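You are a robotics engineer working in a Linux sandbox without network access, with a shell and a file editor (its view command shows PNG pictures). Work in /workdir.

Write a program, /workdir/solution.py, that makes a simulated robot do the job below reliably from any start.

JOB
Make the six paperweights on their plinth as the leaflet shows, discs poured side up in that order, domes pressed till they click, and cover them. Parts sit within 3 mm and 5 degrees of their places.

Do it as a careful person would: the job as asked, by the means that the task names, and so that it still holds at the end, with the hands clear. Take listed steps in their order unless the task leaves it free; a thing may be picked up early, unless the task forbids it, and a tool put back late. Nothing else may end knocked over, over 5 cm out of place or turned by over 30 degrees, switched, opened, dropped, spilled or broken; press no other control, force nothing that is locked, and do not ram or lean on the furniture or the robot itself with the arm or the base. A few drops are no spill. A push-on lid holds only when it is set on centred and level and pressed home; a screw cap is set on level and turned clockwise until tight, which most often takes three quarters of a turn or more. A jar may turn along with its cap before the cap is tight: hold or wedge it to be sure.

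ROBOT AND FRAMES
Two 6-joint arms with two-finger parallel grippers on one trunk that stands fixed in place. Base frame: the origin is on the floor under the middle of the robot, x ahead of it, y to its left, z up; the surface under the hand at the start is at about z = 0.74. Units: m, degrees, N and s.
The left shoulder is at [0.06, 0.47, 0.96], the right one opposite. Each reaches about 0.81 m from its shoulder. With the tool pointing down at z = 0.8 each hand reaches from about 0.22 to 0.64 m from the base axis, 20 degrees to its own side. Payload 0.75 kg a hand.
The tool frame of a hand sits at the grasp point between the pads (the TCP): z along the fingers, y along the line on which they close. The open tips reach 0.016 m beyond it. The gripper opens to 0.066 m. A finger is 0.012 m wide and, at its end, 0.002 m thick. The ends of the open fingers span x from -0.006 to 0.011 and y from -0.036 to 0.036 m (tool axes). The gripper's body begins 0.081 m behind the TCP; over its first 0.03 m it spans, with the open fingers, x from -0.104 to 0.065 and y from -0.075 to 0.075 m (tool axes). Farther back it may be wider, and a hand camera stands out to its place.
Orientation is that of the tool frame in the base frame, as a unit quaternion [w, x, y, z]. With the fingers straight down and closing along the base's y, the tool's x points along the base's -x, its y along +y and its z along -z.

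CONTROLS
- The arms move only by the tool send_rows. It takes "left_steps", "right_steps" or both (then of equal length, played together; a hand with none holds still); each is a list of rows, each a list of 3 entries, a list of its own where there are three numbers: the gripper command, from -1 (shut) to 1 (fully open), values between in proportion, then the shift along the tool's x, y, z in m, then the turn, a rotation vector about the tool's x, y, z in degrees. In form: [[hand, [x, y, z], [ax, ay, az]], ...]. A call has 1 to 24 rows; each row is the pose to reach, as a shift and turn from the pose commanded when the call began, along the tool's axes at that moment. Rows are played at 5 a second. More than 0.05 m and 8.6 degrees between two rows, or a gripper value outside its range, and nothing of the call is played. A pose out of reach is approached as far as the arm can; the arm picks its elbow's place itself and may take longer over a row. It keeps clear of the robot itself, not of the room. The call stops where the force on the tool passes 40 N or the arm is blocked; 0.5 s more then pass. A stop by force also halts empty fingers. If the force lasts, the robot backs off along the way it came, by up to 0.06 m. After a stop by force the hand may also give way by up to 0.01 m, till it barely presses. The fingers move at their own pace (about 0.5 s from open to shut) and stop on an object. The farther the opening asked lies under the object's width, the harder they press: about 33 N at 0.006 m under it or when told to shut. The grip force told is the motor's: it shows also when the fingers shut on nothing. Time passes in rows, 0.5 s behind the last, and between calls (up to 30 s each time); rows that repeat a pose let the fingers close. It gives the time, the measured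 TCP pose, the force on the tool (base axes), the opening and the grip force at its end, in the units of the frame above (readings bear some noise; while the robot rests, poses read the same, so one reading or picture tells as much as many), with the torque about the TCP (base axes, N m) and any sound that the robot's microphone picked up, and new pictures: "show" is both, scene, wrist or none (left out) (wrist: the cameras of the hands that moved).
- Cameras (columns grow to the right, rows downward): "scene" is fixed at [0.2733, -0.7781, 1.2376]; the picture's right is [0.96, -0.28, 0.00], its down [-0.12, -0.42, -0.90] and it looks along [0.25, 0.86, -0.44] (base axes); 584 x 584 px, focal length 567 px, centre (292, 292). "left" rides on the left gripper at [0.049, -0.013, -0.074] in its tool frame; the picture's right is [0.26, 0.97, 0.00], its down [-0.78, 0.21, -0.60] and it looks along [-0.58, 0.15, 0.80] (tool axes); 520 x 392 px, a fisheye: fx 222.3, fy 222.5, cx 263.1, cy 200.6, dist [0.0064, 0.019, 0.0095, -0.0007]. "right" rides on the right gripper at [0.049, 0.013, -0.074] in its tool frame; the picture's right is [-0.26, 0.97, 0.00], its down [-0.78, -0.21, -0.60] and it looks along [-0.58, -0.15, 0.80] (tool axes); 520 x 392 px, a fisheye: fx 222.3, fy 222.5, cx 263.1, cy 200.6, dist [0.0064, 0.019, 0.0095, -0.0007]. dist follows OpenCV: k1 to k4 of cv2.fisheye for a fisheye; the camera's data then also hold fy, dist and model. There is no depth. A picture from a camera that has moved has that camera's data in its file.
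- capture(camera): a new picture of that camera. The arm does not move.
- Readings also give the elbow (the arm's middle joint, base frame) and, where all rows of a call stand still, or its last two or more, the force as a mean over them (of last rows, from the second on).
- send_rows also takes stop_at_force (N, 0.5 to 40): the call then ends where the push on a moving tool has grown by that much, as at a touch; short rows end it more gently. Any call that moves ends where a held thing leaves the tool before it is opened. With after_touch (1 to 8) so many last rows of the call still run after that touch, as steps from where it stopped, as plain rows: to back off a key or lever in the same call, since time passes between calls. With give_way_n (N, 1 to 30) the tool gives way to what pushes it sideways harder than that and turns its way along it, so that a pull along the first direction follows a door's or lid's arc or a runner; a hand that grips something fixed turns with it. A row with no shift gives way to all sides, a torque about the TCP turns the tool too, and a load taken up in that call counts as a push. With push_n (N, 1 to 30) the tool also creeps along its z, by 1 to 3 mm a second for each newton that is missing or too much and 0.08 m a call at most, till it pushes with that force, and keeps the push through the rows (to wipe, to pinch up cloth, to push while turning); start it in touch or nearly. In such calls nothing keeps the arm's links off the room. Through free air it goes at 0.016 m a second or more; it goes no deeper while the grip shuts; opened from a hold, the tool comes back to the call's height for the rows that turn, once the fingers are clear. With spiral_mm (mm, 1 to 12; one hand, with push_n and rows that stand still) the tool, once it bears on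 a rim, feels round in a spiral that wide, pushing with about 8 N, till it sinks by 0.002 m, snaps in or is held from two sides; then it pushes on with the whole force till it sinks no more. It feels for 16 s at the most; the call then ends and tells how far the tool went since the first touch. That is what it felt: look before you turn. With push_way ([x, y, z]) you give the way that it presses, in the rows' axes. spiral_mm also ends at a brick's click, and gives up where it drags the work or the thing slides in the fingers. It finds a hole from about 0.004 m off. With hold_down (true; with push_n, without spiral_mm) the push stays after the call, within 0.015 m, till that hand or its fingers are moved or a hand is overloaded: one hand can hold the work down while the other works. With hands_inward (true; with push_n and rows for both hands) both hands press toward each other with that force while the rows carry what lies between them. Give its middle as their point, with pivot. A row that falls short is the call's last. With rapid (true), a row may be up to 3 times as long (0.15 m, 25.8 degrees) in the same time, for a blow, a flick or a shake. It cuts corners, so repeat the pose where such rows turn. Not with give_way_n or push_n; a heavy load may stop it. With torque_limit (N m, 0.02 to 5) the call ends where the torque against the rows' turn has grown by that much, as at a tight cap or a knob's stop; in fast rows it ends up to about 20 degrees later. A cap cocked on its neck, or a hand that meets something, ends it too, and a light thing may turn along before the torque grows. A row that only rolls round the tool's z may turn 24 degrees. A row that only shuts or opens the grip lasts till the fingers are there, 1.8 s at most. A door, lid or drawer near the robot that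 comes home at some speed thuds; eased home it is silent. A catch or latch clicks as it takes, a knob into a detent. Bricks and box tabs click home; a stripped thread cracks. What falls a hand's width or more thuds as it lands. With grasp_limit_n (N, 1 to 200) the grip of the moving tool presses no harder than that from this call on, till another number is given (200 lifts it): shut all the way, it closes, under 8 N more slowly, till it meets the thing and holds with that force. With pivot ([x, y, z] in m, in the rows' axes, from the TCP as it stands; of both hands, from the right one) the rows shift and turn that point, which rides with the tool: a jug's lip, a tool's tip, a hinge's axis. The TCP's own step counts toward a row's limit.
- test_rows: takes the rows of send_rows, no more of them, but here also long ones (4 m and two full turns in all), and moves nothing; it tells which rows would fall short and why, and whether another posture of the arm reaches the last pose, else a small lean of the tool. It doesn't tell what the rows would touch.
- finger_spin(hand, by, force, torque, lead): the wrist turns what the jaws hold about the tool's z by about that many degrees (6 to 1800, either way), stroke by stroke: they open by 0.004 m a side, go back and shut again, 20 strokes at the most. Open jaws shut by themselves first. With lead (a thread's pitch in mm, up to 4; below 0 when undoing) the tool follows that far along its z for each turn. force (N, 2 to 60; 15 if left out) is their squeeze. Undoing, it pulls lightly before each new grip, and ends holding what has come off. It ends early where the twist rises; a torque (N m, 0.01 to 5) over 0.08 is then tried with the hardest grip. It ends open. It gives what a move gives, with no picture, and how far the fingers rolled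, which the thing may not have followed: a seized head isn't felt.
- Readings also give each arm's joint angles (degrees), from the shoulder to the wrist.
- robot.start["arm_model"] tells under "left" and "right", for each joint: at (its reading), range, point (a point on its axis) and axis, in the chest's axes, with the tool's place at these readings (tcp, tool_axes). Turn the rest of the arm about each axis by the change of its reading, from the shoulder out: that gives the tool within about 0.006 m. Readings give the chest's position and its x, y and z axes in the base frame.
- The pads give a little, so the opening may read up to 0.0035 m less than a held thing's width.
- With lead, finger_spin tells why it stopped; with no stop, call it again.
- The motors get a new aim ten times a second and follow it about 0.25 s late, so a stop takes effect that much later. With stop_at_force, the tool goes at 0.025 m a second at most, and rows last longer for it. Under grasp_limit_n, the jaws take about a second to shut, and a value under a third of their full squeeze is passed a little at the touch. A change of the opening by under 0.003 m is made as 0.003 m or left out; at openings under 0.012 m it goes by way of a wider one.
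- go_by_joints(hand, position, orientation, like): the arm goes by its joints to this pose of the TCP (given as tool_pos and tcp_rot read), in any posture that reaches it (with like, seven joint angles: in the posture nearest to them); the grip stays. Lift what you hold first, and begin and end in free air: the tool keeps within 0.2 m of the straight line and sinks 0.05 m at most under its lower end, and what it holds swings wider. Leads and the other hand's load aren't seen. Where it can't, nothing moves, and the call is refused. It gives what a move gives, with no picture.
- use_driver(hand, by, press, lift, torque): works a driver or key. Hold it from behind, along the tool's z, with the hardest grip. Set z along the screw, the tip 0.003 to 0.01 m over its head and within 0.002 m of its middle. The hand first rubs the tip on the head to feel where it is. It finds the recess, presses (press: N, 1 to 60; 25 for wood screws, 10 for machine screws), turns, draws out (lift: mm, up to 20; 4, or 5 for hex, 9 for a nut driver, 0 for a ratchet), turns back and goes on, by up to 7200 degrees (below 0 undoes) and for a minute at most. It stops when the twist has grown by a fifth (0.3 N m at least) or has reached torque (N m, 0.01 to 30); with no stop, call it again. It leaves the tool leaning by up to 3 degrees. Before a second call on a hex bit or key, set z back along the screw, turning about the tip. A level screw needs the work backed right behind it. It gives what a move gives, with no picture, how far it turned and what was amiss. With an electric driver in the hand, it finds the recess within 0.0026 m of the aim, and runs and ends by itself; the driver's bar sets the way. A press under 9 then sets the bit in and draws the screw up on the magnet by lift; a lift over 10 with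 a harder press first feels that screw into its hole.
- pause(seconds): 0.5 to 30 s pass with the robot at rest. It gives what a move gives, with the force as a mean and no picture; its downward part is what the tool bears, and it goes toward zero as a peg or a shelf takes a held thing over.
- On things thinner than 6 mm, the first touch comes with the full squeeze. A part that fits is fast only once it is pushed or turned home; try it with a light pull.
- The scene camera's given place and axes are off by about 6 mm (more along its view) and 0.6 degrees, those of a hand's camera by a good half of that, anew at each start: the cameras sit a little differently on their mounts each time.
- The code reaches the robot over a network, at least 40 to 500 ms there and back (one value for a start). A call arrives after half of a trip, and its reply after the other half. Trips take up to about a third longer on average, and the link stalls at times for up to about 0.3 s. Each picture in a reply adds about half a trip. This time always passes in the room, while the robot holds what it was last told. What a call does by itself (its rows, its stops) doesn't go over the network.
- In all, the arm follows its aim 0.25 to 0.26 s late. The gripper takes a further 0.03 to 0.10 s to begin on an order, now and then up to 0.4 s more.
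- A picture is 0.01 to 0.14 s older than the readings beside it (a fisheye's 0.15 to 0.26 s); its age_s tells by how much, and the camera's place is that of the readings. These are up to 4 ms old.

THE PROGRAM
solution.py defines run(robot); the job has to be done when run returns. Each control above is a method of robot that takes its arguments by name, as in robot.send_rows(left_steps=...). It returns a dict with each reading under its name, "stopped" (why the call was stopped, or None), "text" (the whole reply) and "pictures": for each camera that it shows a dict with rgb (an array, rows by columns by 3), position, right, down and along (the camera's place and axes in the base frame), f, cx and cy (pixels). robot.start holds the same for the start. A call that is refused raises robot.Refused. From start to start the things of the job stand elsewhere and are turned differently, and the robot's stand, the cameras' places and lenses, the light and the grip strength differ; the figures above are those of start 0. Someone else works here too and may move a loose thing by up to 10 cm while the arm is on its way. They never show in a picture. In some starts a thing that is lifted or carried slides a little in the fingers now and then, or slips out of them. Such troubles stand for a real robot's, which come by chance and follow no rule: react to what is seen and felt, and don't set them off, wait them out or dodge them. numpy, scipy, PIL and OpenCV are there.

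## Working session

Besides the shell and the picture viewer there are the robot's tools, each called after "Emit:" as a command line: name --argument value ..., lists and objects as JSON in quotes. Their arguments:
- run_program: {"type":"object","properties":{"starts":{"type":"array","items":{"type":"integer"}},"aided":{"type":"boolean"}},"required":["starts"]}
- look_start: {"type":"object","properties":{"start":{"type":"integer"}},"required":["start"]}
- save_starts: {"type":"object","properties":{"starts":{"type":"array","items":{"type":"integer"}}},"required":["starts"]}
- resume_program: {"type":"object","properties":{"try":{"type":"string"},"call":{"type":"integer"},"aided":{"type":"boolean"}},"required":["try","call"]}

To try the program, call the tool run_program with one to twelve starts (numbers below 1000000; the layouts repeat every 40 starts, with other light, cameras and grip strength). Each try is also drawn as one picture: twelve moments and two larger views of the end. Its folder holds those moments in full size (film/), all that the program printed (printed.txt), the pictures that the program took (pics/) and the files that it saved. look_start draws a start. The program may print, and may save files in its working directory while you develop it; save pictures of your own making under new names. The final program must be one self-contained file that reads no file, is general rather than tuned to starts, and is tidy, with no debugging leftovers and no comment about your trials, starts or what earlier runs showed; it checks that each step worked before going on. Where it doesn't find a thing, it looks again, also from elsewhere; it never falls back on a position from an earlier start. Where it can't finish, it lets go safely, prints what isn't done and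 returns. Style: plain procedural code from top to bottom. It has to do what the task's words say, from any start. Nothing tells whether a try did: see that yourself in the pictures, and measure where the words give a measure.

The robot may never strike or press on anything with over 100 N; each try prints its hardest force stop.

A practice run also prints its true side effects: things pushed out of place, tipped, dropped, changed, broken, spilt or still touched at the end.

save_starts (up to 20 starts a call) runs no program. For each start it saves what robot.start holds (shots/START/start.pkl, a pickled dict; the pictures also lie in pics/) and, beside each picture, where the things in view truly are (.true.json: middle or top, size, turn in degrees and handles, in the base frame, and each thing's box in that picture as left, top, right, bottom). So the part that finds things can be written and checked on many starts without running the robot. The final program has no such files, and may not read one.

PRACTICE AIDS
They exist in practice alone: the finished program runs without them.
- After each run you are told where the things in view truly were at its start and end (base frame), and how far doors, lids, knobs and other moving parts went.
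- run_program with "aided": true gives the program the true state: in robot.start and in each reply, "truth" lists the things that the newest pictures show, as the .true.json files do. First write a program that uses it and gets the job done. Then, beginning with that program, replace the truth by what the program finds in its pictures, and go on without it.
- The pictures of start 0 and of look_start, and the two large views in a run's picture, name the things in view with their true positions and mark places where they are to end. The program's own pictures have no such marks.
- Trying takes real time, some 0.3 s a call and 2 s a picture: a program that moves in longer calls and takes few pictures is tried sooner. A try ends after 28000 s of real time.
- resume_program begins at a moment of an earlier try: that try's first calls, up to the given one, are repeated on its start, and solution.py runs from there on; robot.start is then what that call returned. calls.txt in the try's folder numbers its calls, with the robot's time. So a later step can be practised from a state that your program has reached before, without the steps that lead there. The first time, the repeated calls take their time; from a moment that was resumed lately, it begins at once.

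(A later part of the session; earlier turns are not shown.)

```bash
cd /workdir; cat src/a_head.py src/b_kin.py src/f_motion.py
```

```text
"""Make six paperweights on their plinth, as the leaflet shows, and cover them.

The plinth is drawn to where both hands reach it upright, and serves as the gauge on which each arm
finds the errors of its joints. Every part is measured in the hand's camera before it is taken, again
in the hand over its place, and once more after it is let go. Lengths are in m, angles in degrees.
"""
import cv2
import numpy as np
from scipy import ndimage
from scipy.optimize import least_squares
from scipy.spatial.transform import Rotation

MM = 0.001
UP = np.array([0.0, 0.0, 1.0])
TABLE_Z, PLATE_Z = 0.740, 0.765
TABLE_FROM = 0.197                               # the table's near edge
STAND_CLEARS = 0.266                             # from this x on, a hand gets down past the robot's stand
TRAVEL_Z = 0.835                                 # at this height the hand carries a part clear over the others
FREE_AIR_Z = 0.85                                # above it, neither the hand nor its load touches anything
TIP = 16 * MM                                    # how far the fingertips reach beyond the TCP
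FULL_OPENING = 66 * MM
PAD_X = 3 * MM                                   # the middle of the fingertips along the tool's x
PADS = np.array([PAD_X, 0, TIP - 3.5 * MM])      # between the ends of the pads, which hold a part
FINGERTIPS = np.array([3.8 * MM, 0, TIP])        # where the shut fingers touch what is under them
# A finger in the tool's axes (mm), y counted from its pad: four corners about the tip, then the knuckle.
FINGER_OUTLINE = np.array([[-12.1, 2.4, -14], [-1.2, -0.6, 16], [8.9, -0.2, 16], [13.8, 16.2, -14],
                           [26, 25, -25], [32, 60, -35], [-10, 90, -75], [-40, 6, -70]])

PLATE_HALF = np.array([98.0, 65.0]) * MM         # the cream plate that holds the recesses
PLINTH_HALF = np.array([108.0, 75.0]) * MM
RECESS_RADIUS, RECESS_DEPTH, LEDGE_DEPTH = 22.1 * MM, 3.4 * MM, 10 * MM
COVER_HALF, COVER_WALL, COVER_HEIGHT = np.array([102.5, 69.5]) * MM, 3 * MM, 48.5 * MM
COVER_WEIGHT = 2.2                               # N
KNOB_Z = 58 * MM                                 # the underside of the cover's knob, over the cover's foot
# The leaflet's view from above, in the plinth's axes (x to the right, y to the back), in working order.
PLACES = {'pink': (66, -33), 'blue': (0, -33), 'yellow': (-66, -33),
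          'purple': (66, 33), 'orange': (0, 33), 'teal': (-66, 33)}
# The strips of the plate between two recesses, or a recess and its edge: their middle, direction and width (mm).
BRIDGES = ([((x, 0), 0, 22) for x in (-66, 0, 66)] + [((x, y), 0, 10) for x in (-66, 0, 66) for y in (-60, 60)]
           + [((x, y), 90, 22 if abs(x) < 66 else 10) for x in (-93, -33, 33, 93) for y in (-33, 33)])
HUES = {'pink': 328, 'blue': 220, 'yellow': 52, 'purple': 272, 'orange': 24, 'teal': 174}

# Round parts (mm): solids and hulls as (radius, bottom, top), and the circles that show as (radius, height).
SETTING_BODY = [(21.1, 0, 11.7), (18.1, 11.7, 18.6)]
SETTING_RIMS = [(21.1, 0), (21.1, 11.7), (18.1, 11.7), (18.1, 18.6), (15.9, 18.6)]
SHAPES = {
    'setting': dict(solids=SETTING_BODY, hull=SETTING_BODY, circles=SETTING_RIMS + [(15.9, 10)], bore=15.9),
    'filled': dict(solids=SETTING_BODY, hull=SETTING_BODY, circles=SETTING_RIMS, bore=15.9),
    'dome': dict(solids=[(21.25, 0, 10.5)], hull=[(21.5, 0, 11), (16, 11, 17), (10, 17, 22)],
                 circles=[(21.25, 0), (21.4, 10.5), (17.35, 11.05)]),
    'disc': dict(solids=[(15, 0, 7)], hull=[(15, 0, 7)], circles=[(14.8, 0), (14.8, 7)]),
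    'knob': dict(solids=[(6.5, -9, 0), (11, 0, 12)], hull=[(11, 0, 12)], circles=[(6.5, -9), (11, 0), (11, 12)]),
    'upturned setting': dict(solids=[(21.1, 0, 11), (20.3, 11, 11.7)], circles=[(21.1, 0), (20.3, 11.7)]),
    'upturned disc': dict(solids=[(14, 0, 7)], circles=[(14.8, 0), (14, 7)]),
    'upturned dome': dict(solids=[(21.6, 0, 10.5)], bore=19.2,
                          circles=[(21.6, 0), (21.6, 10.5), (19.2, 10.5), (19.2, 1.5), (17.35, 0)]),
}
WIDTH = {'setting': 42 * MM, 'dome': 44 * MM, 'disc': 30 * MM, 'knob': 22 * MM}
CLEAR = {'setting': 0.38, 'dome': 0.4, 'disc': 0.54, 'knob': 0.4}       # how well a part's edges show, at the least
# For the search from above: between which radii (mm) a part's rims lie, how high on it, and on what level.
RIMS = {'setting': (15.5, 22, 12 * MM, 0.759), 'dome': (15.5, 22, 12 * MM, 0.759),
        'disc': (13.5, 16.5, 6 * MM, 0.759), 'knob': (9.5, 13.5, 7 * MM, 0.814)}
# How high the fingertips stand over the underside of what they grip.
TIP_HEIGHT = {'setting': 6 * MM, 'dome': 3.5 * MM, 'disc': 4.3 * MM, 'knob': -MM}
SEAT_HEIGHT = {'setting': 0.0, 'disc': 10 * MM, 'dome': 12 * MM}       # over the floor of the recess
MOUTH_HEIGHT = {'setting': RECESS_DEPTH, 'disc': 18 * MM, 'dome': 18 * MM}   # where it would catch
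# Stroke by stroke, how far (mm) a part is aimed past its seat and under that mouth.
STROKES = {'setting': [(3, 4), (5.5, 4.8), (8, 5.7)], 'disc': [(1, 1.5), (2.5, 1.5), (4, 1.5)],
           'dome': [(3, 5.5), (5, 8), (5, 10.5)]}
# Where it may be let go (mm): so far under the mouth and past the seat at the least, and so far off it at the most.
READY = {'setting': (2.3, 0, 3.3), 'disc': (0.5, -1, 2.4), 'dome': (2.3, 0, 4.5)}
# A seated part: from what height (mm) it shows, by how much a level fit may fall short of a free one,
# and how far aside (mm), how high (mm) and how tilted it may look.
SEATED = {'setting': (3.4, 0.04, 3.3, 1.4, 4.5), 'disc': (6.5, 0.12, 4.5, 2.9, 8), 'dome': (-1, 0.04, 3.6, 3.9, 6.5)}
# An upturned part: how high (mm) its band stands, and how far the hand leans to take it and to lay it down.
TURNING = {'setting': (6.9, -44, 62), 'disc': (0, -42, 58), 'dome': (11.5, -46, 62)}
TIPPING = 10.0                                   # a part goes in tipped, so that its low edge finds the way

# Where a hand looks for loose parts; y counts toward its own side.
SEARCH_SPOTS = {'setting': [(0.46, 0.24), (0.59, 0.22), (0.5, 0.38)],
                'dome': [(0.46, 0.38), (0.59, 0.38), (0.5, 0.24)],
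                'disc': [(0.46, 0.25), (0.56, 0.25), (0.46, 0.38)],
                'knob': [(0.6, 0.25), (0.6, 0.36), (0.48, 0.25)]}
WIDER_SEARCH = [(0.35, 0.28), (0.42, 0.1), (0.56, 0.08), (0.28, 0.12), (0.3, 0.4)]

JOINTS = [0, 1, 3, 4, 5, 6]                      # waist, shoulder, elbow, forearm roll, wrist pitch, wrist roll
UPPER_ARM, FOREARM, WRIST = 0.306, 0.300, 0.200
STRETCH = 0.962                                  # beyond it, the joints' friction reads as a hard push
SHOULDER_STOP = 80.0                             # the upper arm's largest angle from the vertical
# How far a joint's aim has to lead it, turning up and turning down, and how that grows with its lever.
LEAD = np.array([[0.06, 0.34, -0.03, 0.14, 0.18, 0.18], [-0.16, 0.26, -0.75, -0.26, -0.11, -0.08]])
LEAD_PER_LEVER = np.array([[0, 1.5, 0, 0, 3.2, 0], [0, 4.4, 0, 0, 3.2, 0]])
STIFFNESS = np.array([38.0, 265.0, 227.0, 18.0, 37.0, 15.0])  # N m per radian


class Failed(Exception):
    """A step that could not be done."""


class Setback(Exception):
    """Something that calls for a new look and another try."""


class Slipped(Setback):
    """What was held has left the fingers."""


class BadGrip(Setback):
    """The held part has to be set down and taken anew."""


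class PlinthMoved(Setback):
    """The plinth has to be looked for again."""


# ---------------------------------------------------------------- geometry

def turn(vector):
    """The rotation matrix of a rotation vector in radians."""
    return cv2.Rodrigues(np.asarray(vector, float))[0]


def turn_of(matrix):
    return Rotation.from_matrix(matrix).as_rotvec()


def yawed(angle):
    return turn(UP * np.radians(angle))


def yaw_of(matrix):
    return np.degrees(np.arctan2(matrix[1, 0], matrix[0, 0]))


def wrapped(angle, period=360.0):
    return (angle + period / 2) % period - period / 2


def unit(vectors):
    return vectors / (np.linalg.norm(vectors, axis=-1, keepdims=True) + 1e-12)


def squared_up(columns):
    """The rotation matrix nearest to three roughly orthogonal axes."""
    u, _, vt = np.linalg.svd(np.array(columns, float).T)
    return u @ vt


def tilt_of(rot):
    return float(np.degrees(np.arccos(np.clip(rot[2, 2], -1, 1))))


def levelling(axis):
    """The least rotation that sets an axis upright."""
    return turn(unit(np.cross(axis, UP)) * np.arccos(np.clip(axis[2], -1, 1)))


def flat_distance(a, b):
    return float(np.hypot(a[0] - b[0], a[1] - b[1]))


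def at_height(point, z):
    return np.array([point[0], point[1], z])


# ---------------------------------------------------------------- the arms' geometry

def make_arm(start, name):
    model = start['arm_model'][name]
    arm = dict(name=name, axis=unit(np.array(model['axis'], float))[JOINTS], point=np.array(model['point'])[JOINTS],
               zero=np.array(model['at'], float)[JOINTS], tcp=np.array(model['tcp']),
               tcp_axes=squared_up(model['tool_axes']), chest=np.array(start['chest position']),
               errors=np.zeros(6), lead=LEAD.copy(), load=np.zeros(6), sightings=[],
               grip=1.0, held=None, clicked=False, anchored=False)
    arm['base'] = arm['chest'] + arm['point'][0]
    read_arm(arm, start)
    arm['aim'] = arm['joints'].copy()
    picture = start['pictures'][name]
    pos, rot = tool_pose(arm)
    arm['eye'] = rot.T @ (picture['position'] - pos)
    arm['eye_axes'] = rot.T @ squared_up([picture['right'], picture['down'], picture['along']])
    arm['backdrop'] = make_view(arm, picture)['image']
    return arm


def chain(arm, joints):
    """The tool's position and rotation at these joint angles, and its motion per degree of each."""
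    rot, pos, axes, points = np.eye(3), arm['chest'], [], []
    for axis, point, angle in zip(arm['axis'], arm['point'], joints - arm['zero']):
        axes.append(rot @ axis)
        points.append(rot @ point + pos)
        step = turn(axis * np.radians(angle))
        pos = pos + rot @ (point - step @ point)
        rot = rot @ step
    pos = pos + rot @ arm['tcp']
    return pos, rot @ arm['tcp_axes'], np.radians(np.hstack([np.cross(axes, pos - np.array(points)), axes]).T)


def solve_joints(arm, pos, rot, joints):
    """The joint angles near the given ones that put the tool at this pose."""
    for _ in range(40):
        now, axes, jacobian = chain(arm, joints)
        miss = np.r_[pos - now, turn_of(rot @ axes.T)]
        if np.abs(miss).max() < 2e-6:
            break
        step = np.linalg.lstsq(jacobian, miss, rcond=None)[0]
        joints = joints + step / max(1.0, np.abs(step).max() / 15)
    return joints


def solve_point(arm, point, to, joints):
    """The joint angles that take a point of the tool to a place by the waist, shoulder and wrist pitch alone."""
    joints, used = joints.copy(), [0, 1, 4]
    for _ in range(6):
        pos, rot, jacobian = chain(arm, joints)
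        moves = jacobian[:3] + np.cross(jacobian[3:].T, rot @ point).T
        joints[used] += np.linalg.solve(moves[:, used], to - pos - rot @ point)
    return joints


def read_arm(arm, reply):
    """Take the joint angles from a reply, refined by the tool's pose, since both are rounded."""
    name = arm['name']
    joints = np.array(reply[name + '_joint angles'])[JOINTS]
    pos, rot, jacobian = chain(arm, joints)
    told = Rotation.from_quat(np.roll(reply[name + '_tcp_rot'], -1)).as_matrix()
    miss = np.r_[reply[name + '_tool_pos'] - pos, turn_of(told @ rot.T), np.zeros(6)]
    noise = np.repeat([0.1 * MM, np.radians(0.05), 0.035, 0.035], 3)
    effects = np.vstack([jacobian, np.eye(6)])
    arm['joints'] = joints + np.linalg.lstsq(effects / noise[:, None], miss / noise, rcond=None)[0]
    arm['opening'] = reply[name + '_opening']


def tool_pose(arm):
    """Where the tool truly is, as far as the errors of the joints are known."""
    return chain(arm, arm['joints'] + arm['errors'])[:2]


def bearing(arm, point):
    return np.degrees(np.arctan2(point[1] - arm['base'][1], point[0] - arm['base'][0]))


def outward(arm, point):
    return unit(at_height(point - arm['base'], 0))


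def pointing_down(arm, point, roll=0.0, lean=0.0):
    """The tool's rotation over a point: the camera toward the shoulder, then rolled, then leaning outward."""
    return yawed(bearing(arm, point)) @ turn([0, -np.radians(lean), 0]) @ yawed(roll) @ np.diag([-1.0, 1.0, -1.0])


def gripping(arm, point, roll=0.0, lean=0.0):
    """Like pointing_down, but leaning about the line on which the fingers close, so that this stays level."""
    return yawed(roll) @ pointing_down(arm, point, 0.0, lean)


def attitude(arm, point, rot):
    """The roll and the lean for which pointing_down comes nearest to a rotation."""
    local = yawed(-bearing(arm, point)) @ rot @ np.diag([-1.0, 1.0, -1.0])
    return yaw_of(local), np.degrees(np.arcsin(-local[0, 2]))


def can_reach(arm, pos, rot, pitch=-90.0):
    """Whether the arm reaches a pose with the shoulder short of its stop and the wrist pitched down so far."""
    wrist = pos - WRIST * rot[:, 2] - arm['chest'] - arm['point'][1]
    span = np.linalg.norm(wrist)
    if span > STRETCH * (UPPER_ARM + FOREARM):
        return False
    bend = np.arccos((UPPER_ARM ** 2 + span ** 2 - FOREARM ** 2) / (2 * UPPER_ARM * span))
    shoulder, ahead = np.arccos(wrist[2] / span) - bend, unit(at_height(wrist, 0))
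    forearm = unit(wrist - UPPER_ARM * (np.sin(shoulder) * ahead + np.cos(shoulder) * UP))
    under = np.cross(np.cross(UP, ahead), forearm)
    return np.degrees(shoulder) - arm['errors'][1] < SHOULDER_STOP and under @ rot[:, 2] >= np.sin(np.radians(pitch))


def least_lean(arm, point, roll=0.0):
    return next((lean for lean in range(50) if can_reach(arm, point, pointing_down(arm, point, roll, lean))), 50)


def within_reach(arm, pos, rot):
    """A position, drawn in toward the shoulder by as little as brings it within reach."""
    places = [pos - back * MM * outward(arm, pos) for back in range(0, 200, 2)]
    return next((place for place in places if can_reach(arm, place, rot)), pos)

# ---------------------------------------------------------------- moving

def steps_between(arm, first, last):
    """Joint aims that lead from one to another, no farther apart than a row may step."""
    (pos, rot, _), (to, axes, _) = chain(arm, first), chain(arm, last)
    if np.linalg.norm(to - pos) < 0.046 and np.linalg.norm(turn_of(rot.T @ axes)) < 0.14:
        return [last]
    return steps_between(arm, first, (first + last) / 2) + steps_between(arm, (first + last) / 2, last)


def play(robot, arm, aims, grip=None, look=False, **options):
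    """Send joint aims to the arm as rows. Gives the last reply."""
    arm['grip'] = arm['grip'] if grip is None else float(np.clip(grip, -1, 1))
    steps = [arm['aim']]
    for aim in aims + [aims[-1]] * 2 * look:
        steps += steps_between(arm, steps[-1], aim)
    for first in range(1, len(steps), 24):
        pos, rot, _ = chain(arm, arm['aim'])
        poses = [chain(arm, aim) for aim in steps[first:first + 24]]
        rows = [[arm['grip'], (rot.T @ (to - pos)).tolist(), np.degrees(turn_of(rot.T @ axes)).tolist()]
                for to, axes, _ in poses]
        show = 'wrist' if look and first + 24 >= len(steps) else 'none'
        reply = robot.send_rows(**{arm['name'] + '_steps': rows}, show=show, **options)
        read_arm(arm, reply)
        arm['aim'] = steps[first + len(rows) - 1]
        trace(arm, reply)  #DBG
        arm['clicked'] |= 'snap' in reply['text'] or 'click' in reply['text']
        if reply['stopped']:
            arm.update(aim=arm['joints'].copy(), load=np.zeros(6), anchored=False)
            break
    if arm['held'] and (arm['opening'] < arm['held']['width'] - 6 * MM or 'left the tool' in str(reply['stopped'])):
        arm['held'] = None
        raise Slipped('a part slipped from the fingers')
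    return reply


def anchor(robot, arm):
    """Command the arm's aim outright. Rows count from the commanded pose, which is unknown at first or after a stop."""
    pos, rot, _ = chain(arm, arm['aim'])
    try:
        reply = robot.go_by_joints(hand=arm['name'], position=pos.tolist(), like=np.insert(arm['aim'], 2, 0.0).tolist(),
                                   orientation=np.roll(Rotation.from_matrix(rot).as_quat(), 1).tolist())
    except robot.Refused:
        note('ANCHOR REFUSED')  #DBG
        return
    note('ANCHOR', arm['name'], np.array(reply[arm['name'] + '_joint angles'])[JOINTS] - arm['joints'])  #DBG
    read_arm(arm, reply)
    trace(arm, reply)  #DBG
    arm['anchored'] = not reply['stopped']


def swing(robot, arm, pos, rot, pitch):
    """Go to a pose by the joints, with the wrist pitched to about this angle; rows do not get past a straight wrist."""
    arm['aim'] = solve_joints(arm, pos, rot, np.r_[arm['joints'][:3], 0, pitch, 0]) - arm['errors']
    anchor(robot, arm)
    if np.abs(arm['joints'] - arm['aim']).max() > 5:
        arm.update(aim=arm['joints'].copy(), anchored=False)
        raise Failed('the wrist did not swing over')


def leads_at(arm, joints):
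    return arm['lead'] + LEAD_PER_LEVER * np.degrees(chain(arm, joints)[2][2])


def relax(robot, arm, look=False):
    """Take the push off the tool where it stands, so that it does not spring forward when it lets go."""
    arm['load'] = np.zeros(6)
    return play(robot, arm, [arm['joints'] + leads_at(arm, arm['joints']).mean(0)] * 2, look=look)


def follow(robot, arm, path, grip=None, look=False, push=None):
    """Lead the joints along a path of readings, each aimed ahead by what its friction holds back.

    With push, the tool is in touch with something and is to bear on it with that force (N, base axes).
    In free air, what the joints miss corrects their leads; a wide miss means that a row fell short.
    """
    if not arm['anchored'] and tool_pose(arm)[0][2] > FREE_AIR_Z:
        anchor(robot, arm)
    force = (0 * UP if push is None else push) + COVER_WEIGHT * UP * bool(arm['held'] and arm['held']['kind'] == 'knob')
    load = np.degrees(np.degrees(force @ chain(arm, path[-1])[2][:3]) / STIFFNESS)
    aim, last, way, aims = arm['aim'] - arm['load'], arm['joints'], np.zeros(6), []
    run = np.zeros(6)  #DBG
    for index, joints in enumerate(path):
        moving = np.abs(joints - last) > 0.03
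        run = np.where(moving & (np.sign(joints - last) != way), 0, run) + np.abs(joints - last) * moving  #DBG
        way, last = np.where(moving, np.sign(joints - last), way), np.where(moving, joints, last)
        aim = np.where(moving, joints + np.where(way > 0, *leads_at(arm, joints)), aim)
        aims.append(aim + arm['load'] + (load - arm['load']) * min(1, (index + 1) / min(3, len(path))))
    arm['load'] = load
    reply = play(robot, arm, aims, grip, look)
    miss = arm['joints'] - path[-1]
    if push is None:
        if reply['stopped']:
            raise Setback('the arm was stopped on its way')
        if np.abs(miss).max() > 1.7:
            note('DRIFT', miss)  #DBG
            arm['anchored'] = False
        else:
            arm['lead'] = arm['lead'] - 0.3 * np.clip(miss, -0.6, 0.6) * [way > 0, way < 0]
    keep('move', hand=arm['name'], joints=arm['joints'], aim=arm['aim'], way=way, run=run, free=push is None, anchored=arm['anchored'], cover=bool(np.any(force)), opening=arm['opening'], step=path[-1] - path[max(-3, -len(path))])  #DBG
    note('   miss', miss, (chain(arm, arm['joints'])[0] - chain(arm, path[-1])[0]) @ yawed(bearing(arm, tool_pose(arm)[0])) / MM)  #DBG
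    return reply


def path_through(arm, poses, stride):
    """Joint readings along straight lines through true tool poses, slowing toward the end."""
    pos, rot = tool_pose(arm)
    joints, path = arm['joints'] + arm['errors'], []
    for index, (to, axes) in enumerate(poses):
        twist = turn_of(axes @ rot.T)
        count = int(max(1, np.ceil(np.linalg.norm(to - pos) / stride), np.ceil(np.linalg.norm(twist) / 0.11)))
        shares = list(np.arange(1, count + 1) / count)
        if index == len(poses) - 1:
            shares[-1:] = [1 - 0.45 / count, 1 - 0.15 / count, 1]
        for share in shares:
            joints = solve_joints(arm, pos + share * (to - pos), turn(share * twist) @ rot, joints)
            path.append(joints - arm['errors'])
        pos, rot = to, axes
    return path


def move(robot, arm, poses, grip=None, look=False, stride=0.03, push=None):
    return follow(robot, arm, path_through(arm, poses, stride), grip, look, push)


def ease(robot, arm, point, to, look=False, push=None):
    """Take a point of the tool a short way. The elbow, which moves in jerks, stays."""
    step = solve_point(arm, point, to, arm['joints'] + arm['errors']) - arm['errors'] - arm['joints']
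    return follow(robot, arm, [arm['joints'] + share * step for share in (0.3, 0.6, 0.85, 1.0)], look=look, push=push)


def settle(robot, arm, point, to, slack):
    """Ease a point of the tool to a place till it is within the slack: outward, sideways and in height (mm)."""
    for _ in range(5):
        pos, rot = tool_pose(arm)
        if (np.abs((pos + rot @ point - to) @ yawed(bearing(arm, to))) < np.array(slack) * MM).all():
            break
        ease(robot, arm, point, to)


def travel(robot, arm, pos, rot, grip=None, look=False, height=TRAVEL_Z):
    """Go to a pose, by way of a safe height unless it is close by. The wrist rolls the way that keeps it in range."""
    now, axes = tool_pose(arm)
    if not arm['anchored'] and now[2] < FREE_AIR_Z:
        move(robot, arm, [(within_reach(arm, at_height(now, FREE_AIR_Z + 0.015), axes), axes)], push=0 * UP)
        now, axes = tool_pose(arm)
    z = max(height * (flat_distance(now, pos) > 0.02), min(now[2], pos[2]))
    first = within_reach(arm, at_height(now, max(z, now[2])), axes)
    last = within_reach(arm, at_height(pos, max(z, pos[2])), rot)
    (roll, lean), (new_roll, new_lean) = attitude(arm, now, axes), attitude(arm, pos, rot)
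    count = int(max(1, np.ceil(flat_distance(now, pos) / 0.06), np.ceil(abs(new_roll - roll) / 40)))
    poses = [(first, axes)] if now[2] < z - 2 * MM else []
    for share in np.arange(1, count) / count:
        point = first + share * (last - first)
        between = roll + share * (new_roll - roll)
        slant = max(lean + share * (new_lean - lean), least_lean(arm, point, between))
        poses.append((point, pointing_down(arm, point, between, slant)))
    return move(robot, arm, poses + [(last, rot)] * bool(pos[2] < z - MM) + [(pos, rot)], grip, look)


def set_opening(robot, arm, opening, look=False, **options):
    return play(robot, arm, [arm['aim']] * 2, grip_for(opening), look, **options)


def grip_for(opening):
    return 2 * opening / FULL_OPENING - 1


def view_of(robot, arm, reply):
    """The picture that came with a reply, or else a new one."""
    picture = reply['pictures'].get(arm['name']) or robot.capture(camera=arm['name'])['pictures'][arm['name']]
    view = dict(make_view(arm, picture), reply=reply)
    keep_view(arm, view, picture, reply)  #DBG
    return view


def look_at(robot, arm, point, distance, lean=0.0, roll=0.0, ahead=5.0):
    """Take a picture with a point in the clear part of it, below the fingers."""
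    sight = np.array([-np.sin(np.radians(ahead)), 0, np.cos(np.radians(ahead))])
    for slant in np.arange(lean, 60, 4):
        rot = pointing_down(arm, point, roll, slant)
        pos = point - rot @ (arm['eye'] + distance * sight)
        if can_reach(arm, pos, rot):
            break
    return view_of(robot, arm, travel(robot, arm, pos, rot, None if arm['held'] else 1.0, look=True, height=0.86))


def park(robot, arm):
    pos = at_height(arm['base'] + [0.26, 0, 0], 0.98)
    travel(robot, arm, pos, pointing_down(arm, pos), height=0.93)
```

```bash
cd /workdir; cat src/h_parts_steps.py
```

```text
# ---------------------------------------------------------------- steps 2 to 4: taking a part

def is_placed(arm, job, fit):
    """Whether a fit lies where a part of its kind has been put already."""
    return any(flat_distance(fit['pos'], seat_of(arm, job, fit['kind'], colour)) < 0.02
               for colour, kinds in job['made'].items() if fit['kind'] in kinds)


def is_loose(arm, job, fit, name):
    """Whether a fit from close by shows a part with this name that has no place yet.

    Faint edges will do, but not on the plinth, whose recesses and speckles can look like a part.
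    """
    margin = -0.07 if not is_on(arm['plinth'], fit['pos'], 0.015) else 0.07 * (name == 'setting')
    sunk = fit['pos'][2] < TABLE_Z + KNOB_Z * (name == 'knob') - 0.018
    return fit['name'] == name and is_clear(fit, margin) and not sunk and not is_placed(arm, job, fit)


def pick_out(robot, arm, job, kind, name, view, spot, start):
    """Of the parts that a picture shows about a spot, the one with this name that is best taken next, or None.

    That is a clear one near start. A faint one gets a closer look; places that misled before count against it.
    """
    fits = find_parts(view, (spot + 0.04 * outward(arm, spot))[:2], kind, arm['plinth'])
    note('survey', name, [(p['name'], p['pos'] / MM, p['quality']) for p in fits if p['quality'] > 0.25])  #DBG
    options = []
    for fit in fits:
        pos, quality = fit['pos'], min(fit['quality'], CLEAR[kind] + 0.08)
        misses = 2 * is_placed(arm, job, fit) + sum(flat_distance(pos, other) < 0.015 for other in job['mistaken'])
        near = flat_distance(pos, arm['base']) < 0.76 and flat_distance(pos, spot) < (0.22 if kind == 'knob' else 0.16)
        if fit['name'] == name and near and misses < 2 and quality > CLEAR[kind] - 0.12:
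            distance = 0 if kind == 'disc' else flat_distance(pos, start)
            options.append((misses + (not is_clear(fit)) + 3 * distance - 2 * quality, fit))
    for _, part in sorted(options, key=lambda option: option[0])[:3]:
        seen_at = part['pos']
        if part['quality'] < CLEAR[kind] + 0.06 or is_on(arm['plinth'], seen_at, 0.015):
            view = look_at(robot, arm, seen_at, 0.17, lean=8.0)
            part = inspect_part(view, kind, seen_at, np.eye(3), 1.5 * part['doubt'])
            note('closer', part['name'], part['pos'] / MM, part['quality'], tilt_of(part['rot']))  #DBG
        if is_loose(arm, job, part, name):
            around = [fit['pos'] for fit in fits
                      if fit['quality'] > 0.3 and flat_distance(fit['pos'], part['pos']) > 0.025]
            return dict(part, rot=part['rot'] if tilt_of(part['rot']) > 15 else np.eye(3), around=around)
        job['mistaken'].append(seen_at)
    return None


def find_part(robot, arm, job, kind, name):
    """Look for a loose part: where it was last seen, then all over this arm's side, then again from other angles."""
    level, lost = RIMS[kind][3] - 0.01, job.pop('last seen', None)
    spots = [np.array([x, np.sign(arm['base'][1]) * y, level]) for x, y in SEARCH_SPOTS[kind] + WIDER_SEARCH]
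    for distance, roll in ((0.26, 0.0), (0.21, 35.0)):
        if lost is not None:
            view = look_at(robot, arm, at_height(lost, level), distance, 4.0, roll, ahead=8.0)
            part = pick_out(robot, arm, job, kind, name, view, lost, lost)
            if part:
                return part
        for spot in spots:
            view = look_at(robot, arm, spot, distance, 8.0, roll, ahead=0.0)
            part = pick_out(robot, arm, job, kind, name, view, spot, arm['base'])
            if part:
                return part
        job['mistaken'].clear()
    raise Failed(f'no loose {name} {"disc " * (kind == "disc")}was found')


def grasp_position(part, rot):
    """Where the tool has to be, in this rotation, for its fingertips to stand at their height beside a part."""
    slant = np.radians(tilt_of(-part['rot'].T @ rot))
    height = TIP_HEIGHT[part['kind']] + (3.5 * np.cos(slant) + 4.5 * np.sin(slant)) * MM
    return at_height(part['pos'], max(part['pos'][2], TABLE_Z - MM)) + part['rot'][:, 2] * height - rot @ PADS


def choose_grasp(arm, part, around, wanted_lean):
    """The tool's pose for taking a part: clear of its neighbours, near a wanted lean and, if it can be, square."""
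    axis = part['rot'][:, 2]
    for share, pitch in ((1.0, 18.0), (0.6, 13.0), (0.2, 13.0)):
        tilt, options = turn(-share * turn_of(levelling(axis))), []
        for roll in range(-90, 91, 15):
            for lean in range(-20, 65, 2):
                rot = tilt @ gripping(arm, part['pos'], roll, lean)
                pos = grasp_position(part, rot)
                tips = [pos + rot @ [PAD_X, side * (WIDTH[part['kind']] / 2 + 10 * MM), TIP] for side in (-1, 1)]
                if can_reach(arm, pos + MM * outward(arm, pos), rot, pitch):
                    crowding = sum(max(0, 0.033 - flat_distance(tip, other)) for tip in tips for other in around) / MM
                    banking = (abs(tips[0][2] - tips[1][2]) + abs((tips[0] - tips[1]) @ axis)) / MM
                    cost = abs(lean - wanted_lean) + 0.06 * abs(roll) + 3 * crowding + 1.5 * banking
                    options.append((cost, pos, rot))
        if options:
            return min(options, key=lambda option: option[0])[1:]
    raise Setback(f'a {part["kind"]} is out of reach')


def neighbours(arm, job, part):
    """The middles of what may be in the fingers' way: other parts, the plinth's sides, and what they met before."""
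    pos, rot = arm['plinth']
    places = [other['pos'] for other in parts_on(pos, rot, job['made']) if other['kind'] == 'setting'
              and flat_distance(other['pos'], part['pos']) > 0.012]
    if part['pos'][2] < PLATE_Z - 9 * MM:
        places += list(pos + box_edges(PLINTH_HALF - 0.012, 0, (9, 6))[:, :3] @ rot.T)
    return places + part.get('around', []) + job['in the way']


def grip_part(robot, arm, job, part, rot):
    """Go down beside a part with the fingers just clear of it, and shut them on it."""
    kind, above, pos = part['kind'], tool_pose(arm)[0], grasp_position(part, rot)
    move(robot, arm, [(pos + 9 * MM * part['rot'][:, 2], rot)], grip_for(WIDTH[kind] + 14 * MM), stride=0.012)
    settle(robot, arm, np.zeros(3), pos, (2.0, 2.5, 1.0 if kind == 'disc' else 1.5))
    if tool_pose(arm)[0][2] > pos[2] + 2.8 * MM:
        job['in the way'] += [pos + rot @ [PAD_X, side * (WIDTH[kind] / 2 + 20 * MM), TIP] for side in (-1, 1)]
        move(robot, arm, [(above, rot)], stride=0.012)
        raise Setback(f'the fingers do not get down beside the {kind}')
    set_opening(robot, arm, 0.0)
    now, axes = tool_pose(arm)
    note('shut', axes.T @ (now - pos) / MM, arm['opening'] / MM, 'plan', axes.T @ (part['pos'] - now) / MM)  #DBG
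    if not -4.5 * MM < arm['opening'] - WIDTH[kind] < 2 * MM:
        set_opening(robot, arm, min(max(arm['opening'], WIDTH[kind]) + 10 * MM, FULL_OPENING))
        move(robot, arm, [(above, rot)], stride=0.012)
        raise Setback(f'the {kind} was not gripped')
    place, axis = np.array([part['pos'] - now, part['rot'][:, 2]]) @ axes * [1, 0, 1]    # the pads centre and square it
    arm['held'] = dict(kind=kind, pos=place, rot=turn([0, np.arctan2(axis[0], axis[2]), 0]), width=arm['opening'],
                       upturned=part['upturned'])
    arm['clicked'] = False


def take(robot, arm, job, part, wanted_lean):
    """Measure a part from close by and grip it by its sides."""
    kind, name, around = part['kind'], part['name'], neighbours(arm, job, part)
    job['mistaken'].append(part['pos'])                # till the part is in the hand
    for _ in range(4):
        job['last seen'] = job['mistaken'][-1] = part['pos']
        pos, rot = choose_grasp(arm, part, around, wanted_lean)
        above = within_reach(arm, pos + 0.03 * part['rot'][:, 2], rot)
        view = view_of(robot, arm, travel(robot, arm, above, rot, 1.0, look=True))
        fit = inspect_part(view, kind, part['pos'], part['rot'], part['doubt'])
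        note('hover', fit['name'], 'UPTURNED' * int(fit['upturned']), fit['quality'], fit['count'], (fit['pos'] - part['pos']) / MM, fit['pos'] / MM, 'tilt', tilt_of(fit['rot']), attitude(arm, pos, rot), fit['pattern'])  #DBG
        keep('hover', fit=fit)  #DBG
        if not is_loose(arm, job, fit, name):
            raise Setback(f'the {kind} is not where it was seen')
        fit['rot'] = fit['rot'] if tilt_of(fit['rot']) > 5 else np.eye(3)
        shift, tilt = fit['pos'] - part['pos'], tilt_of(part['rot'].T @ fit['rot'])
        part = dict(fit, doubt=fit['doubt'] / 2)
        if np.hypot(*shift[:2]) < 6 * MM and abs(shift[2]) < 12 * MM and tilt < 5:
            break
    grip_part(robot, arm, job, part, rot)
    job['mistaken'].pop()


def held_pose(arm):
    pos, rot = tool_pose(arm)
    return pos + rot @ arm['held']['pos'], rot @ arm['held']['rot']


def let_go(robot, arm):
    """Open the fingers, no farther than needed, and draw them clear."""
    opening = min(arm['opening'] + (4 if arm['held']['kind'] == 'disc' else 10) * MM, FULL_OPENING)
    arm['held'] = None
    set_opening(robot, arm, opening)
    pos, rot = tool_pose(arm)
    move(robot, arm, [(within_reach(arm, pos + 0.02 * UP, rot), rot)], stride=0.01)


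def put_aside(robot, arm, job):
    """Set the held part down on the bare table near the arm, from where it can be taken with a better grip."""
    held = arm['held']
    spot = np.array([0.32, np.sign(arm['base'][1]) * 0.32, TABLE_Z + held['upturned'] * TURNING[held['kind']][0] * MM])
    options = [gripping(arm, spot, 0, lean) for lean in range(-10, 30)]
    rot = min((rot for rot in options if can_reach(arm, spot + 0.02 * UP, rot, 17.0)),
              key=lambda rot: tilt_of(rot @ held['rot']))
    rim = WIDTH[held['kind']] / 2 * np.sin(np.radians(tilt_of(rot @ held['rot'])))
    pos = spot + rim * UP - rot @ held['pos']
    travel(robot, arm, pos + 0.012 * UP, rot)
    ease(robot, arm, np.zeros(3), pos - MM * UP, push=0 * UP)
    relax(robot, arm)
    job['last seen'] = spot
    let_go(robot, arm)


def turn_over(robot, arm, job, name):
    """Turn the held part right side up: take it anew leaning far back, and roll it onto the table leaning forward."""
    kind, side = arm['held']['kind'], np.sign(arm['base'][1])
    put_aside(robot, arm, job)
    part = dict(kind=kind, pos=job['last seen'], rot=np.eye(3))
    rot = gripping(arm, part['pos'], -90 * side - bearing(arm, part['pos']), TURNING[kind][1])
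    view = view_of(robot, arm, travel(robot, arm, grasp_position(part, rot) + 0.03 * UP, rot, 1.0, look=True))
    part = measure_part(view, kind, part['pos'], np.eye(3), 1.5 * MM * UP, 30000, 5.0, upturned=True)
    note('steep', part['name'], part['quality'], part['count'], part['pos'] / MM)  #DBG
    keep('hover', fit=part)  #DBG
    if not is_loose(arm, job, part, name):
        raise Setback(f'the {kind} is not where it was put')
    grip_part(robot, arm, job, dict(part, rot=np.eye(3)), rot)

    spot = np.array([0.35, 0.2 * side, TABLE_Z + WIDTH[kind] / 2])
    upright, rot, inward = gripping(arm, spot), gripping(arm, spot, 0, TURNING[kind][2]), -outward(arm, spot)
    pos = spot - rot @ PADS
    travel(robot, arm, pos + 0.08 * UP, upright)
    swing(robot, arm, pos + 0.08 * UP, rot, -60)
    arm['held'], job['last seen'] = None, spot + 0.04 * inward
    move(robot, arm, [(pos + 6 * MM * UP, rot)], stride=0.015, push=0 * UP)
    play(robot, arm, [arm['aim']] * 3, grasp_limit_n=5)
    for draw, sink in ((15, 4), (30, 7), (45, 9)):
        move(robot, arm, [(pos + (draw * inward - sink * UP) * MM, rot)] * 2, stride=0.005, push=inward)
        note('roll', (tool_pose(arm)[0] - pos) @ yawed(bearing(arm, spot)) / MM, arm['opening'] / MM)  #DBG
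    set_opening(robot, arm, WIDTH[kind] + 16 * MM, grasp_limit_n=200)
    move(robot, arm, [(pos + 0.08 * UP + 0.04 * inward, rot)], push=0 * UP)
    swing(robot, arm, pos + 0.08 * UP, upright, 40)


# ---------------------------------------------------------------- steps 2 to 4: placing it

def seat_of(arm, job, kind, colour):
    """Where the middle of a part's underside belongs."""
    pos, rot = arm['plinth']
    return pos + rot @ job['feet'].get(colour, slot_centre(colour)) + (SEAT_HEIGHT[kind] - RECESS_DEPTH) * UP


def refit_plinth(view, arm, made):
    """Correct the plinth's pose, as this arm knows it, by a picture from close by."""
    fit = fit_plinth(view, *arm['plinth'], spread_of([0.5, 0.5, 0.8], [2.5, 2.5, 1.5]), made)
    note('   plinth', fit['quality'], fit['count'], (fit['pos'] - arm['plinth'][0]) / MM, 'tilt', tilt_of(fit['rot']))  #DBG
    DBG['plinth'] = fit  #DBG
    if fit['quality'] < 0.37 or fit['count'] < 30:
        raise PlinthMoved('the plinth is not where it was seen')
    arm['plinth'] = (fit['pos'], fit['rot'])


def fit_foot(view, arm, job, kind, colour):
    """Measure where in its recess a setting stands, be it empty or filled."""
    pos, rot = arm['plinth']
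    others = [part for part in parts_on(pos, rot, job['made']) if part['colour'] != colour]
    foot = pos + rot @ slot_centre(colour) - RECESS_DEPTH * UP
    fit = fit_part(view, kind, foot, rot, spread_of([0, 0, 0], [1.2, 1.2, 0]), others, RECESS_DEPTH)
    job['feet'][colour] = at_height(rot.T @ (fit['pos'] - pos), 0)
    note('   foot', fit['quality'], fit['count'], (fit['pos'] - foot) / MM)  #DBG


def sight_seat(robot, arm, job, colour, reply):
    """Measure in one picture how the part sits in the fingers and where the plinth is. Gives the part's seat."""
    view, kind = view_of(robot, arm, reply), arm['held']['kind']
    pos, rot = view['tool_pos'], view['tool_rot']
    fit = fit_part(view, kind, *held_pose(arm), spread_of([1, 5, 0], [2, 0.7, 2], rot), masked=False)
    if fit['quality'] < CLEAR[kind] + 0.05:
        fit = fit_part(view, kind, *held_pose(arm), spread_of([2, 15, 0], [4, 1, 4], rot), tries=24000, masked=False)
    note('   held', fit['quality'], fit['count'], rot.T @ (fit['pos'] - pos) / MM, 'tilt', np.degrees(turn_of(levelling(fit['rot'][:, 2]))) @ rot)  #DBG
    arm['held'].update(pos=rot.T @ (fit['pos'] - pos), rot=rot.T @ fit['rot'])
    view['free'] = free_pixels(view, arm['held'])
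    refit_plinth(view, arm, job['made'])
    if kind == 'disc':
        fit_foot(view, arm, job, 'setting', colour)
    note('gap', kind, colour, (fit['pos'] - seat_of(arm, job, kind, colour)) @ yawed(bearing(arm, fit['pos'])) / MM)  #DBG
    keep('gap', fits=[fit, DBG['plinth']])  #DBG
    return seat_of(arm, job, kind, colour)


def carrying_pose(arm, point, tipping):
    """The tool's pose that holds the middle of the part's underside at a point, its near edge tipped down."""
    rot = gripping(arm, point)
    level = levelling(rot @ arm['held']['rot'][:, 2]) @ rot
    rot = turn(np.radians(tipping) * np.cross(outward(arm, point), UP)) @ level
    return point - rot @ arm['held']['pos'], rot


def choose_tipping(arm, seat):
    """Whether the held part's near or far edge goes first: the one that leaves the hand leaning just a little."""
    options = []
    for tipping in (TIPPING, -TIPPING):
        pos, rot = carrying_pose(arm, seat + 0.02 * UP, tipping)
        if can_reach(arm, pos, rot, 17.0) and can_reach(arm, pos - 0.02 * UP, rot, 17.0) and tilt_of(-rot) < 23:
            options.append((abs(attitude(arm, pos, rot)[1] - 7), tipping))
    if not options:
        raise BadGrip(f'the {arm["held"]["kind"]} needs another grip')
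    return min(options)[1]


def insert(robot, arm, job, colour):
    """Land the tipped part a little off its seat, and slide it till its low edge meets the seat's wall."""
    kind = arm['held']['kind']
    mouth = MOUTH_HEIGHT[kind] - SEAT_HEIGHT[kind]
    seat = seat_of(arm, job, kind, colour)
    for _ in range(3):
        tipping = choose_tipping(arm, seat)
        way = outward(arm, seat) * np.sign(tipping) * (1 if kind == 'dome' else -1)
        above = carrying_pose(arm, seat - 3 * MM * way + (mouth + 22 * MM) * UP, tipping)
        reply = travel(robot, arm, *above, look=True)
        seat = sight_seat(robot, arm, job, colour, reply)
        if choose_tipping(arm, seat) != tipping:
            continue
        start = seat - 3 * MM * way + (mouth + 8 * MM) * UP
        move(robot, arm, [carrying_pose(arm, start, tipping)], stride=0.006)
        settle(robot, arm, arm['held']['pos'], start, (2.0, 1.2, 3.0))
        note('start', tipping, attitude(arm, *tool_pose(arm)), (held_pose(arm)[0] - seat) @ yawed(bearing(arm, seat)) / MM)  #DBG
        landed = at_height(start, seat[2] + mouth - min(3, STROKES[kind][0][1]) * MM)
        ease(robot, arm, arm['held']['pos'], landed, push=0 * UP)
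        for slide, sink in STROKES[kind]:
            ease(robot, arm, arm['held']['pos'], seat + slide * MM * way + (mouth - sink * MM) * UP, push=0 * UP)
            seat = sight_seat(robot, arm, job, colour, relax(robot, arm, look=True))
            pos, rot = held_pose(arm)
            along, middle = (pos - seat) @ way, seat[2] + mouth - pos[2]
            edge = middle + WIDTH[kind] / 2 * np.sin(np.radians(tilt_of(rot)))
            depth, (least_depth, least_along, slack) = middle if kind == 'dome' else edge, np.array(READY[kind]) * MM
            note('stroke', slide, 'along', (pos - seat) @ way / MM, 'off', flat_distance(pos, seat) / MM, 'depth', depth / MM, 'tilt', tilt_of(rot))  #DBG
            if depth > least_depth and along > least_along and flat_distance(pos, seat) < slack:
                return
            if along > (slack if edge > 3.5 * MM else 2.5 * MM):
                break
    raise BadGrip(f'the {kind} does not go in')


def look_at_seat(robot, arm, job, kind, colour, roll):
    """Fit the part at a seat from a little aside. Gives the fit, and whether it sits level and at its depth."""
    seat = seat_of(arm, job, kind, colour)
    pos = seat + 0.062 * UP + 0.012 * outward(arm, seat)
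    rot = pointing_down(arm, seat, roll, max(14, least_lean(arm, pos, roll)))
    view = view_of(robot, arm, travel(robot, arm, pos, rot, 1.0, look=True))
    made = dict(job['made'], **{colour: job['made'].get(colour, []) + [kind]})
    refit_plinth(view, arm, made)
    seat, rot = seat_of(arm, job, kind, colour), arm['plinth'][1]
    others = [part for part in parts_on(*arm['plinth'], made) if part['colour'] != colour]
    above, margin, aside, height, tilt = SEATED[kind]
    level = fit_part(view, kind, seat, rot, spread_of([0, 0, 0], [1.2, 1.2, 0.5]), others, above * MM)
    free = fit_part(view, kind, seat + 3 * MM * UP, rot, spread_of([7, 7, 0], [3, 3, 3]), others, above * MM, 24000)
    fit = level if level['quality'] > max(free['quality'] - margin, CLEAR[kind]) else free
    fit.update(name=name_part(view, fit), doubt=2 * MM * unit(seat - view['pos']))
    seated = (is_clear(fit) and flat_distance(fit['pos'], seat) < aside * MM
              and fit['pos'][2] - seat[2] < height * MM and tilt_of(rot.T @ fit['rot']) < tilt)
    note('placed', seated, kind, colour, fit['name'], *[(f['quality'], f['count'], rot.T @ (f['pos'] - seat) / MM, tilt_of(rot.T @ f['rot'])) for f in (level, free)])  #DBG
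    keep('placed', fits=[fit, DBG['plinth']])  #DBG
    if seated and kind != 'dome':
        fit_foot(view, arm, job, 'filled' if kind == 'disc' else kind, colour)
    return fit, seated


def touch_top(robot, arm, top):
    """Bring the shut fingertips down on a point."""
    rot = pointing_down(arm, top, 0, least_lean(arm, top + TIP * UP) + 3)
    move(robot, arm, [(top + 11.5 * MM * UP - rot @ FINGERTIPS, rot)], -1.0, stride=0.008)
    settle(robot, arm, FINGERTIPS, top + 6.5 * MM * UP, (1.5, 1.5, 3.0))
    return ease(robot, arm, FINGERTIPS, top - 1.5 * MM * UP, push=0 * UP)


def press_dome(robot, arm, dome):
    """Press on a dome's top, harder by steps, till it clicks."""
    reply = touch_top(robot, arm, dome['pos'] + 22 * MM * dome['rot'][:, 2])
    for force in (6, 11, 16, 20, 24, 27):
        if arm['clicked'] or reply['stopped']:
            break
        reply = follow(robot, arm, [arm['joints']] * 4, push=-force * UP)
        note('press', force, (tool_pose(arm)[0] + tool_pose(arm)[1] @ FINGERTIPS - dome['pos']) @ yawed(bearing(arm, dome['pos'])) / MM, reply[arm['name'] + '_contact_force'])  #DBG
    follow(robot, arm, [arm['joints']] * 3, push=0 * UP)


def nudge_disc(robot, arm, disc, colour):
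    """Slide a disc that has caught on its setting's rim toward the middle of the recess, with the fingertips on it."""
    pos, rot = arm['plinth']
    top = disc['pos'] + 7 * MM * disc['rot'][:, 2]
    shift = at_height(pos + rot @ slot_centre(colour) - disc['pos'], 0)
    touch_top(robot, arm, top)
    start = tool_pose(arm)[0]
    for beyond in (2, 5, 8):
        ease(robot, arm, FINGERTIPS, top + shift + beyond * MM * unit(shift) - 2 * MM * UP, push=0.5 * unit(shift))
        note('nudge', shift / MM, (tool_pose(arm)[0] - start) / MM, (tool_pose(arm)[0] + tool_pose(arm)[1] @ FINGERTIPS - top) / MM)  #DBG
        if (tool_pose(arm)[0] - start - shift) @ unit(shift) > 0:
            break
    relax(robot, arm)


def finish_part(robot, arm, job, kind, colour):
    """See from several sides that a part sits in its place; press a dome home, and free a disc that has caught.

    Gives whether that is done, and else the part if it lies close by.
    """
    name = colour if kind == 'disc' else kind
    for looks, roll in enumerate((0, 30, -30, 0, 30, -30)):
        fit, seated = look_at_seat(robot, arm, job, kind, colour, roll)
        found = is_clear(fit) and fit['name'] == name
        if found and seated and kind == 'dome' and not arm['clicked']:
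            press_dome(robot, arm, fit)
        if found and seated and (kind != 'dome' or arm['clicked']):
            return True, None
        if found and kind == 'disc' and looks > 0:
            nudge_disc(robot, arm, fit, colour)
        elif looks > 1:
            break
    return False, fit if found and kind != 'disc' else None


def add_part(robot, arm, job, kind, colour):
    """Fetch a part and put it in its place; after a setback, go on from how things then stand."""
    name = colour if kind == 'disc' else kind
    job['mistaken'], job['in the way'], trouble, at_seat, stray = [], [], None, False, None
    for _ in range(14):
        note('=====', kind, colour)  #DBG
        keep('state', job=job, kind=kind, colour=colour, call=DBG['call'])  #DBG
        try:
            if isinstance(trouble, PlinthMoved):
                follow_plinth(robot, arm, job)
            if isinstance(trouble, BadGrip):
                put_aside(robot, arm, job)
            seat, trouble = seat_of(arm, job, kind, colour), None
            if not at_seat:
                if not arm['held']:
                    part, stray = stray or find_part(robot, arm, job, kind, name), None
                    take(robot, arm, job, part, max(0, least_lean(arm, seat + 0.015 * UP) - 6))
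                if arm['held']['upturned']:
                    turn_over(robot, arm, job, name)
                    continue
                insert(robot, arm, job, colour)
                at_seat = True
                let_go(robot, arm)
            done, stray = finish_part(robot, arm, job, kind, colour)
            if done:
                job['made'].setdefault(colour, []).append(kind)
                job.pop('last seen', None)
                return
            job['last seen'], at_seat = seat, False
        except Slipped as slip:
            note('SLIP', tool_pose(arm)[0] / MM)  #DBG
            trouble, job['last seen'] = slip, tool_pose(arm)[0]
            at_seat = flat_distance(job['last seen'], seat_of(arm, job, kind, colour)) < 0.02
        except Setback as setback:
            note('SETBACK', setback)  #DBG
            trouble = setback
    raise Failed(f'the {kind} of the {colour} paperweight could not be placed')


def follow_plinth(robot, arm, job):
    """Find the plinth anew, and draw it back if it has left the place that both hands reach."""
    if arm['held'] and arm['held']['kind'] == 'knob':
        set_cover_aside(robot, arm, job)
    find_plinth(robot, arm, job)
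    arm['plinth'] = job['plinth']
    if flat_distance(job['plinth'][0], plinth_goal(*job['plinth'])) > 0.025:
        if arm['held']:
            put_aside(robot, arm, job)
        bring_plinth(robot, job)
```

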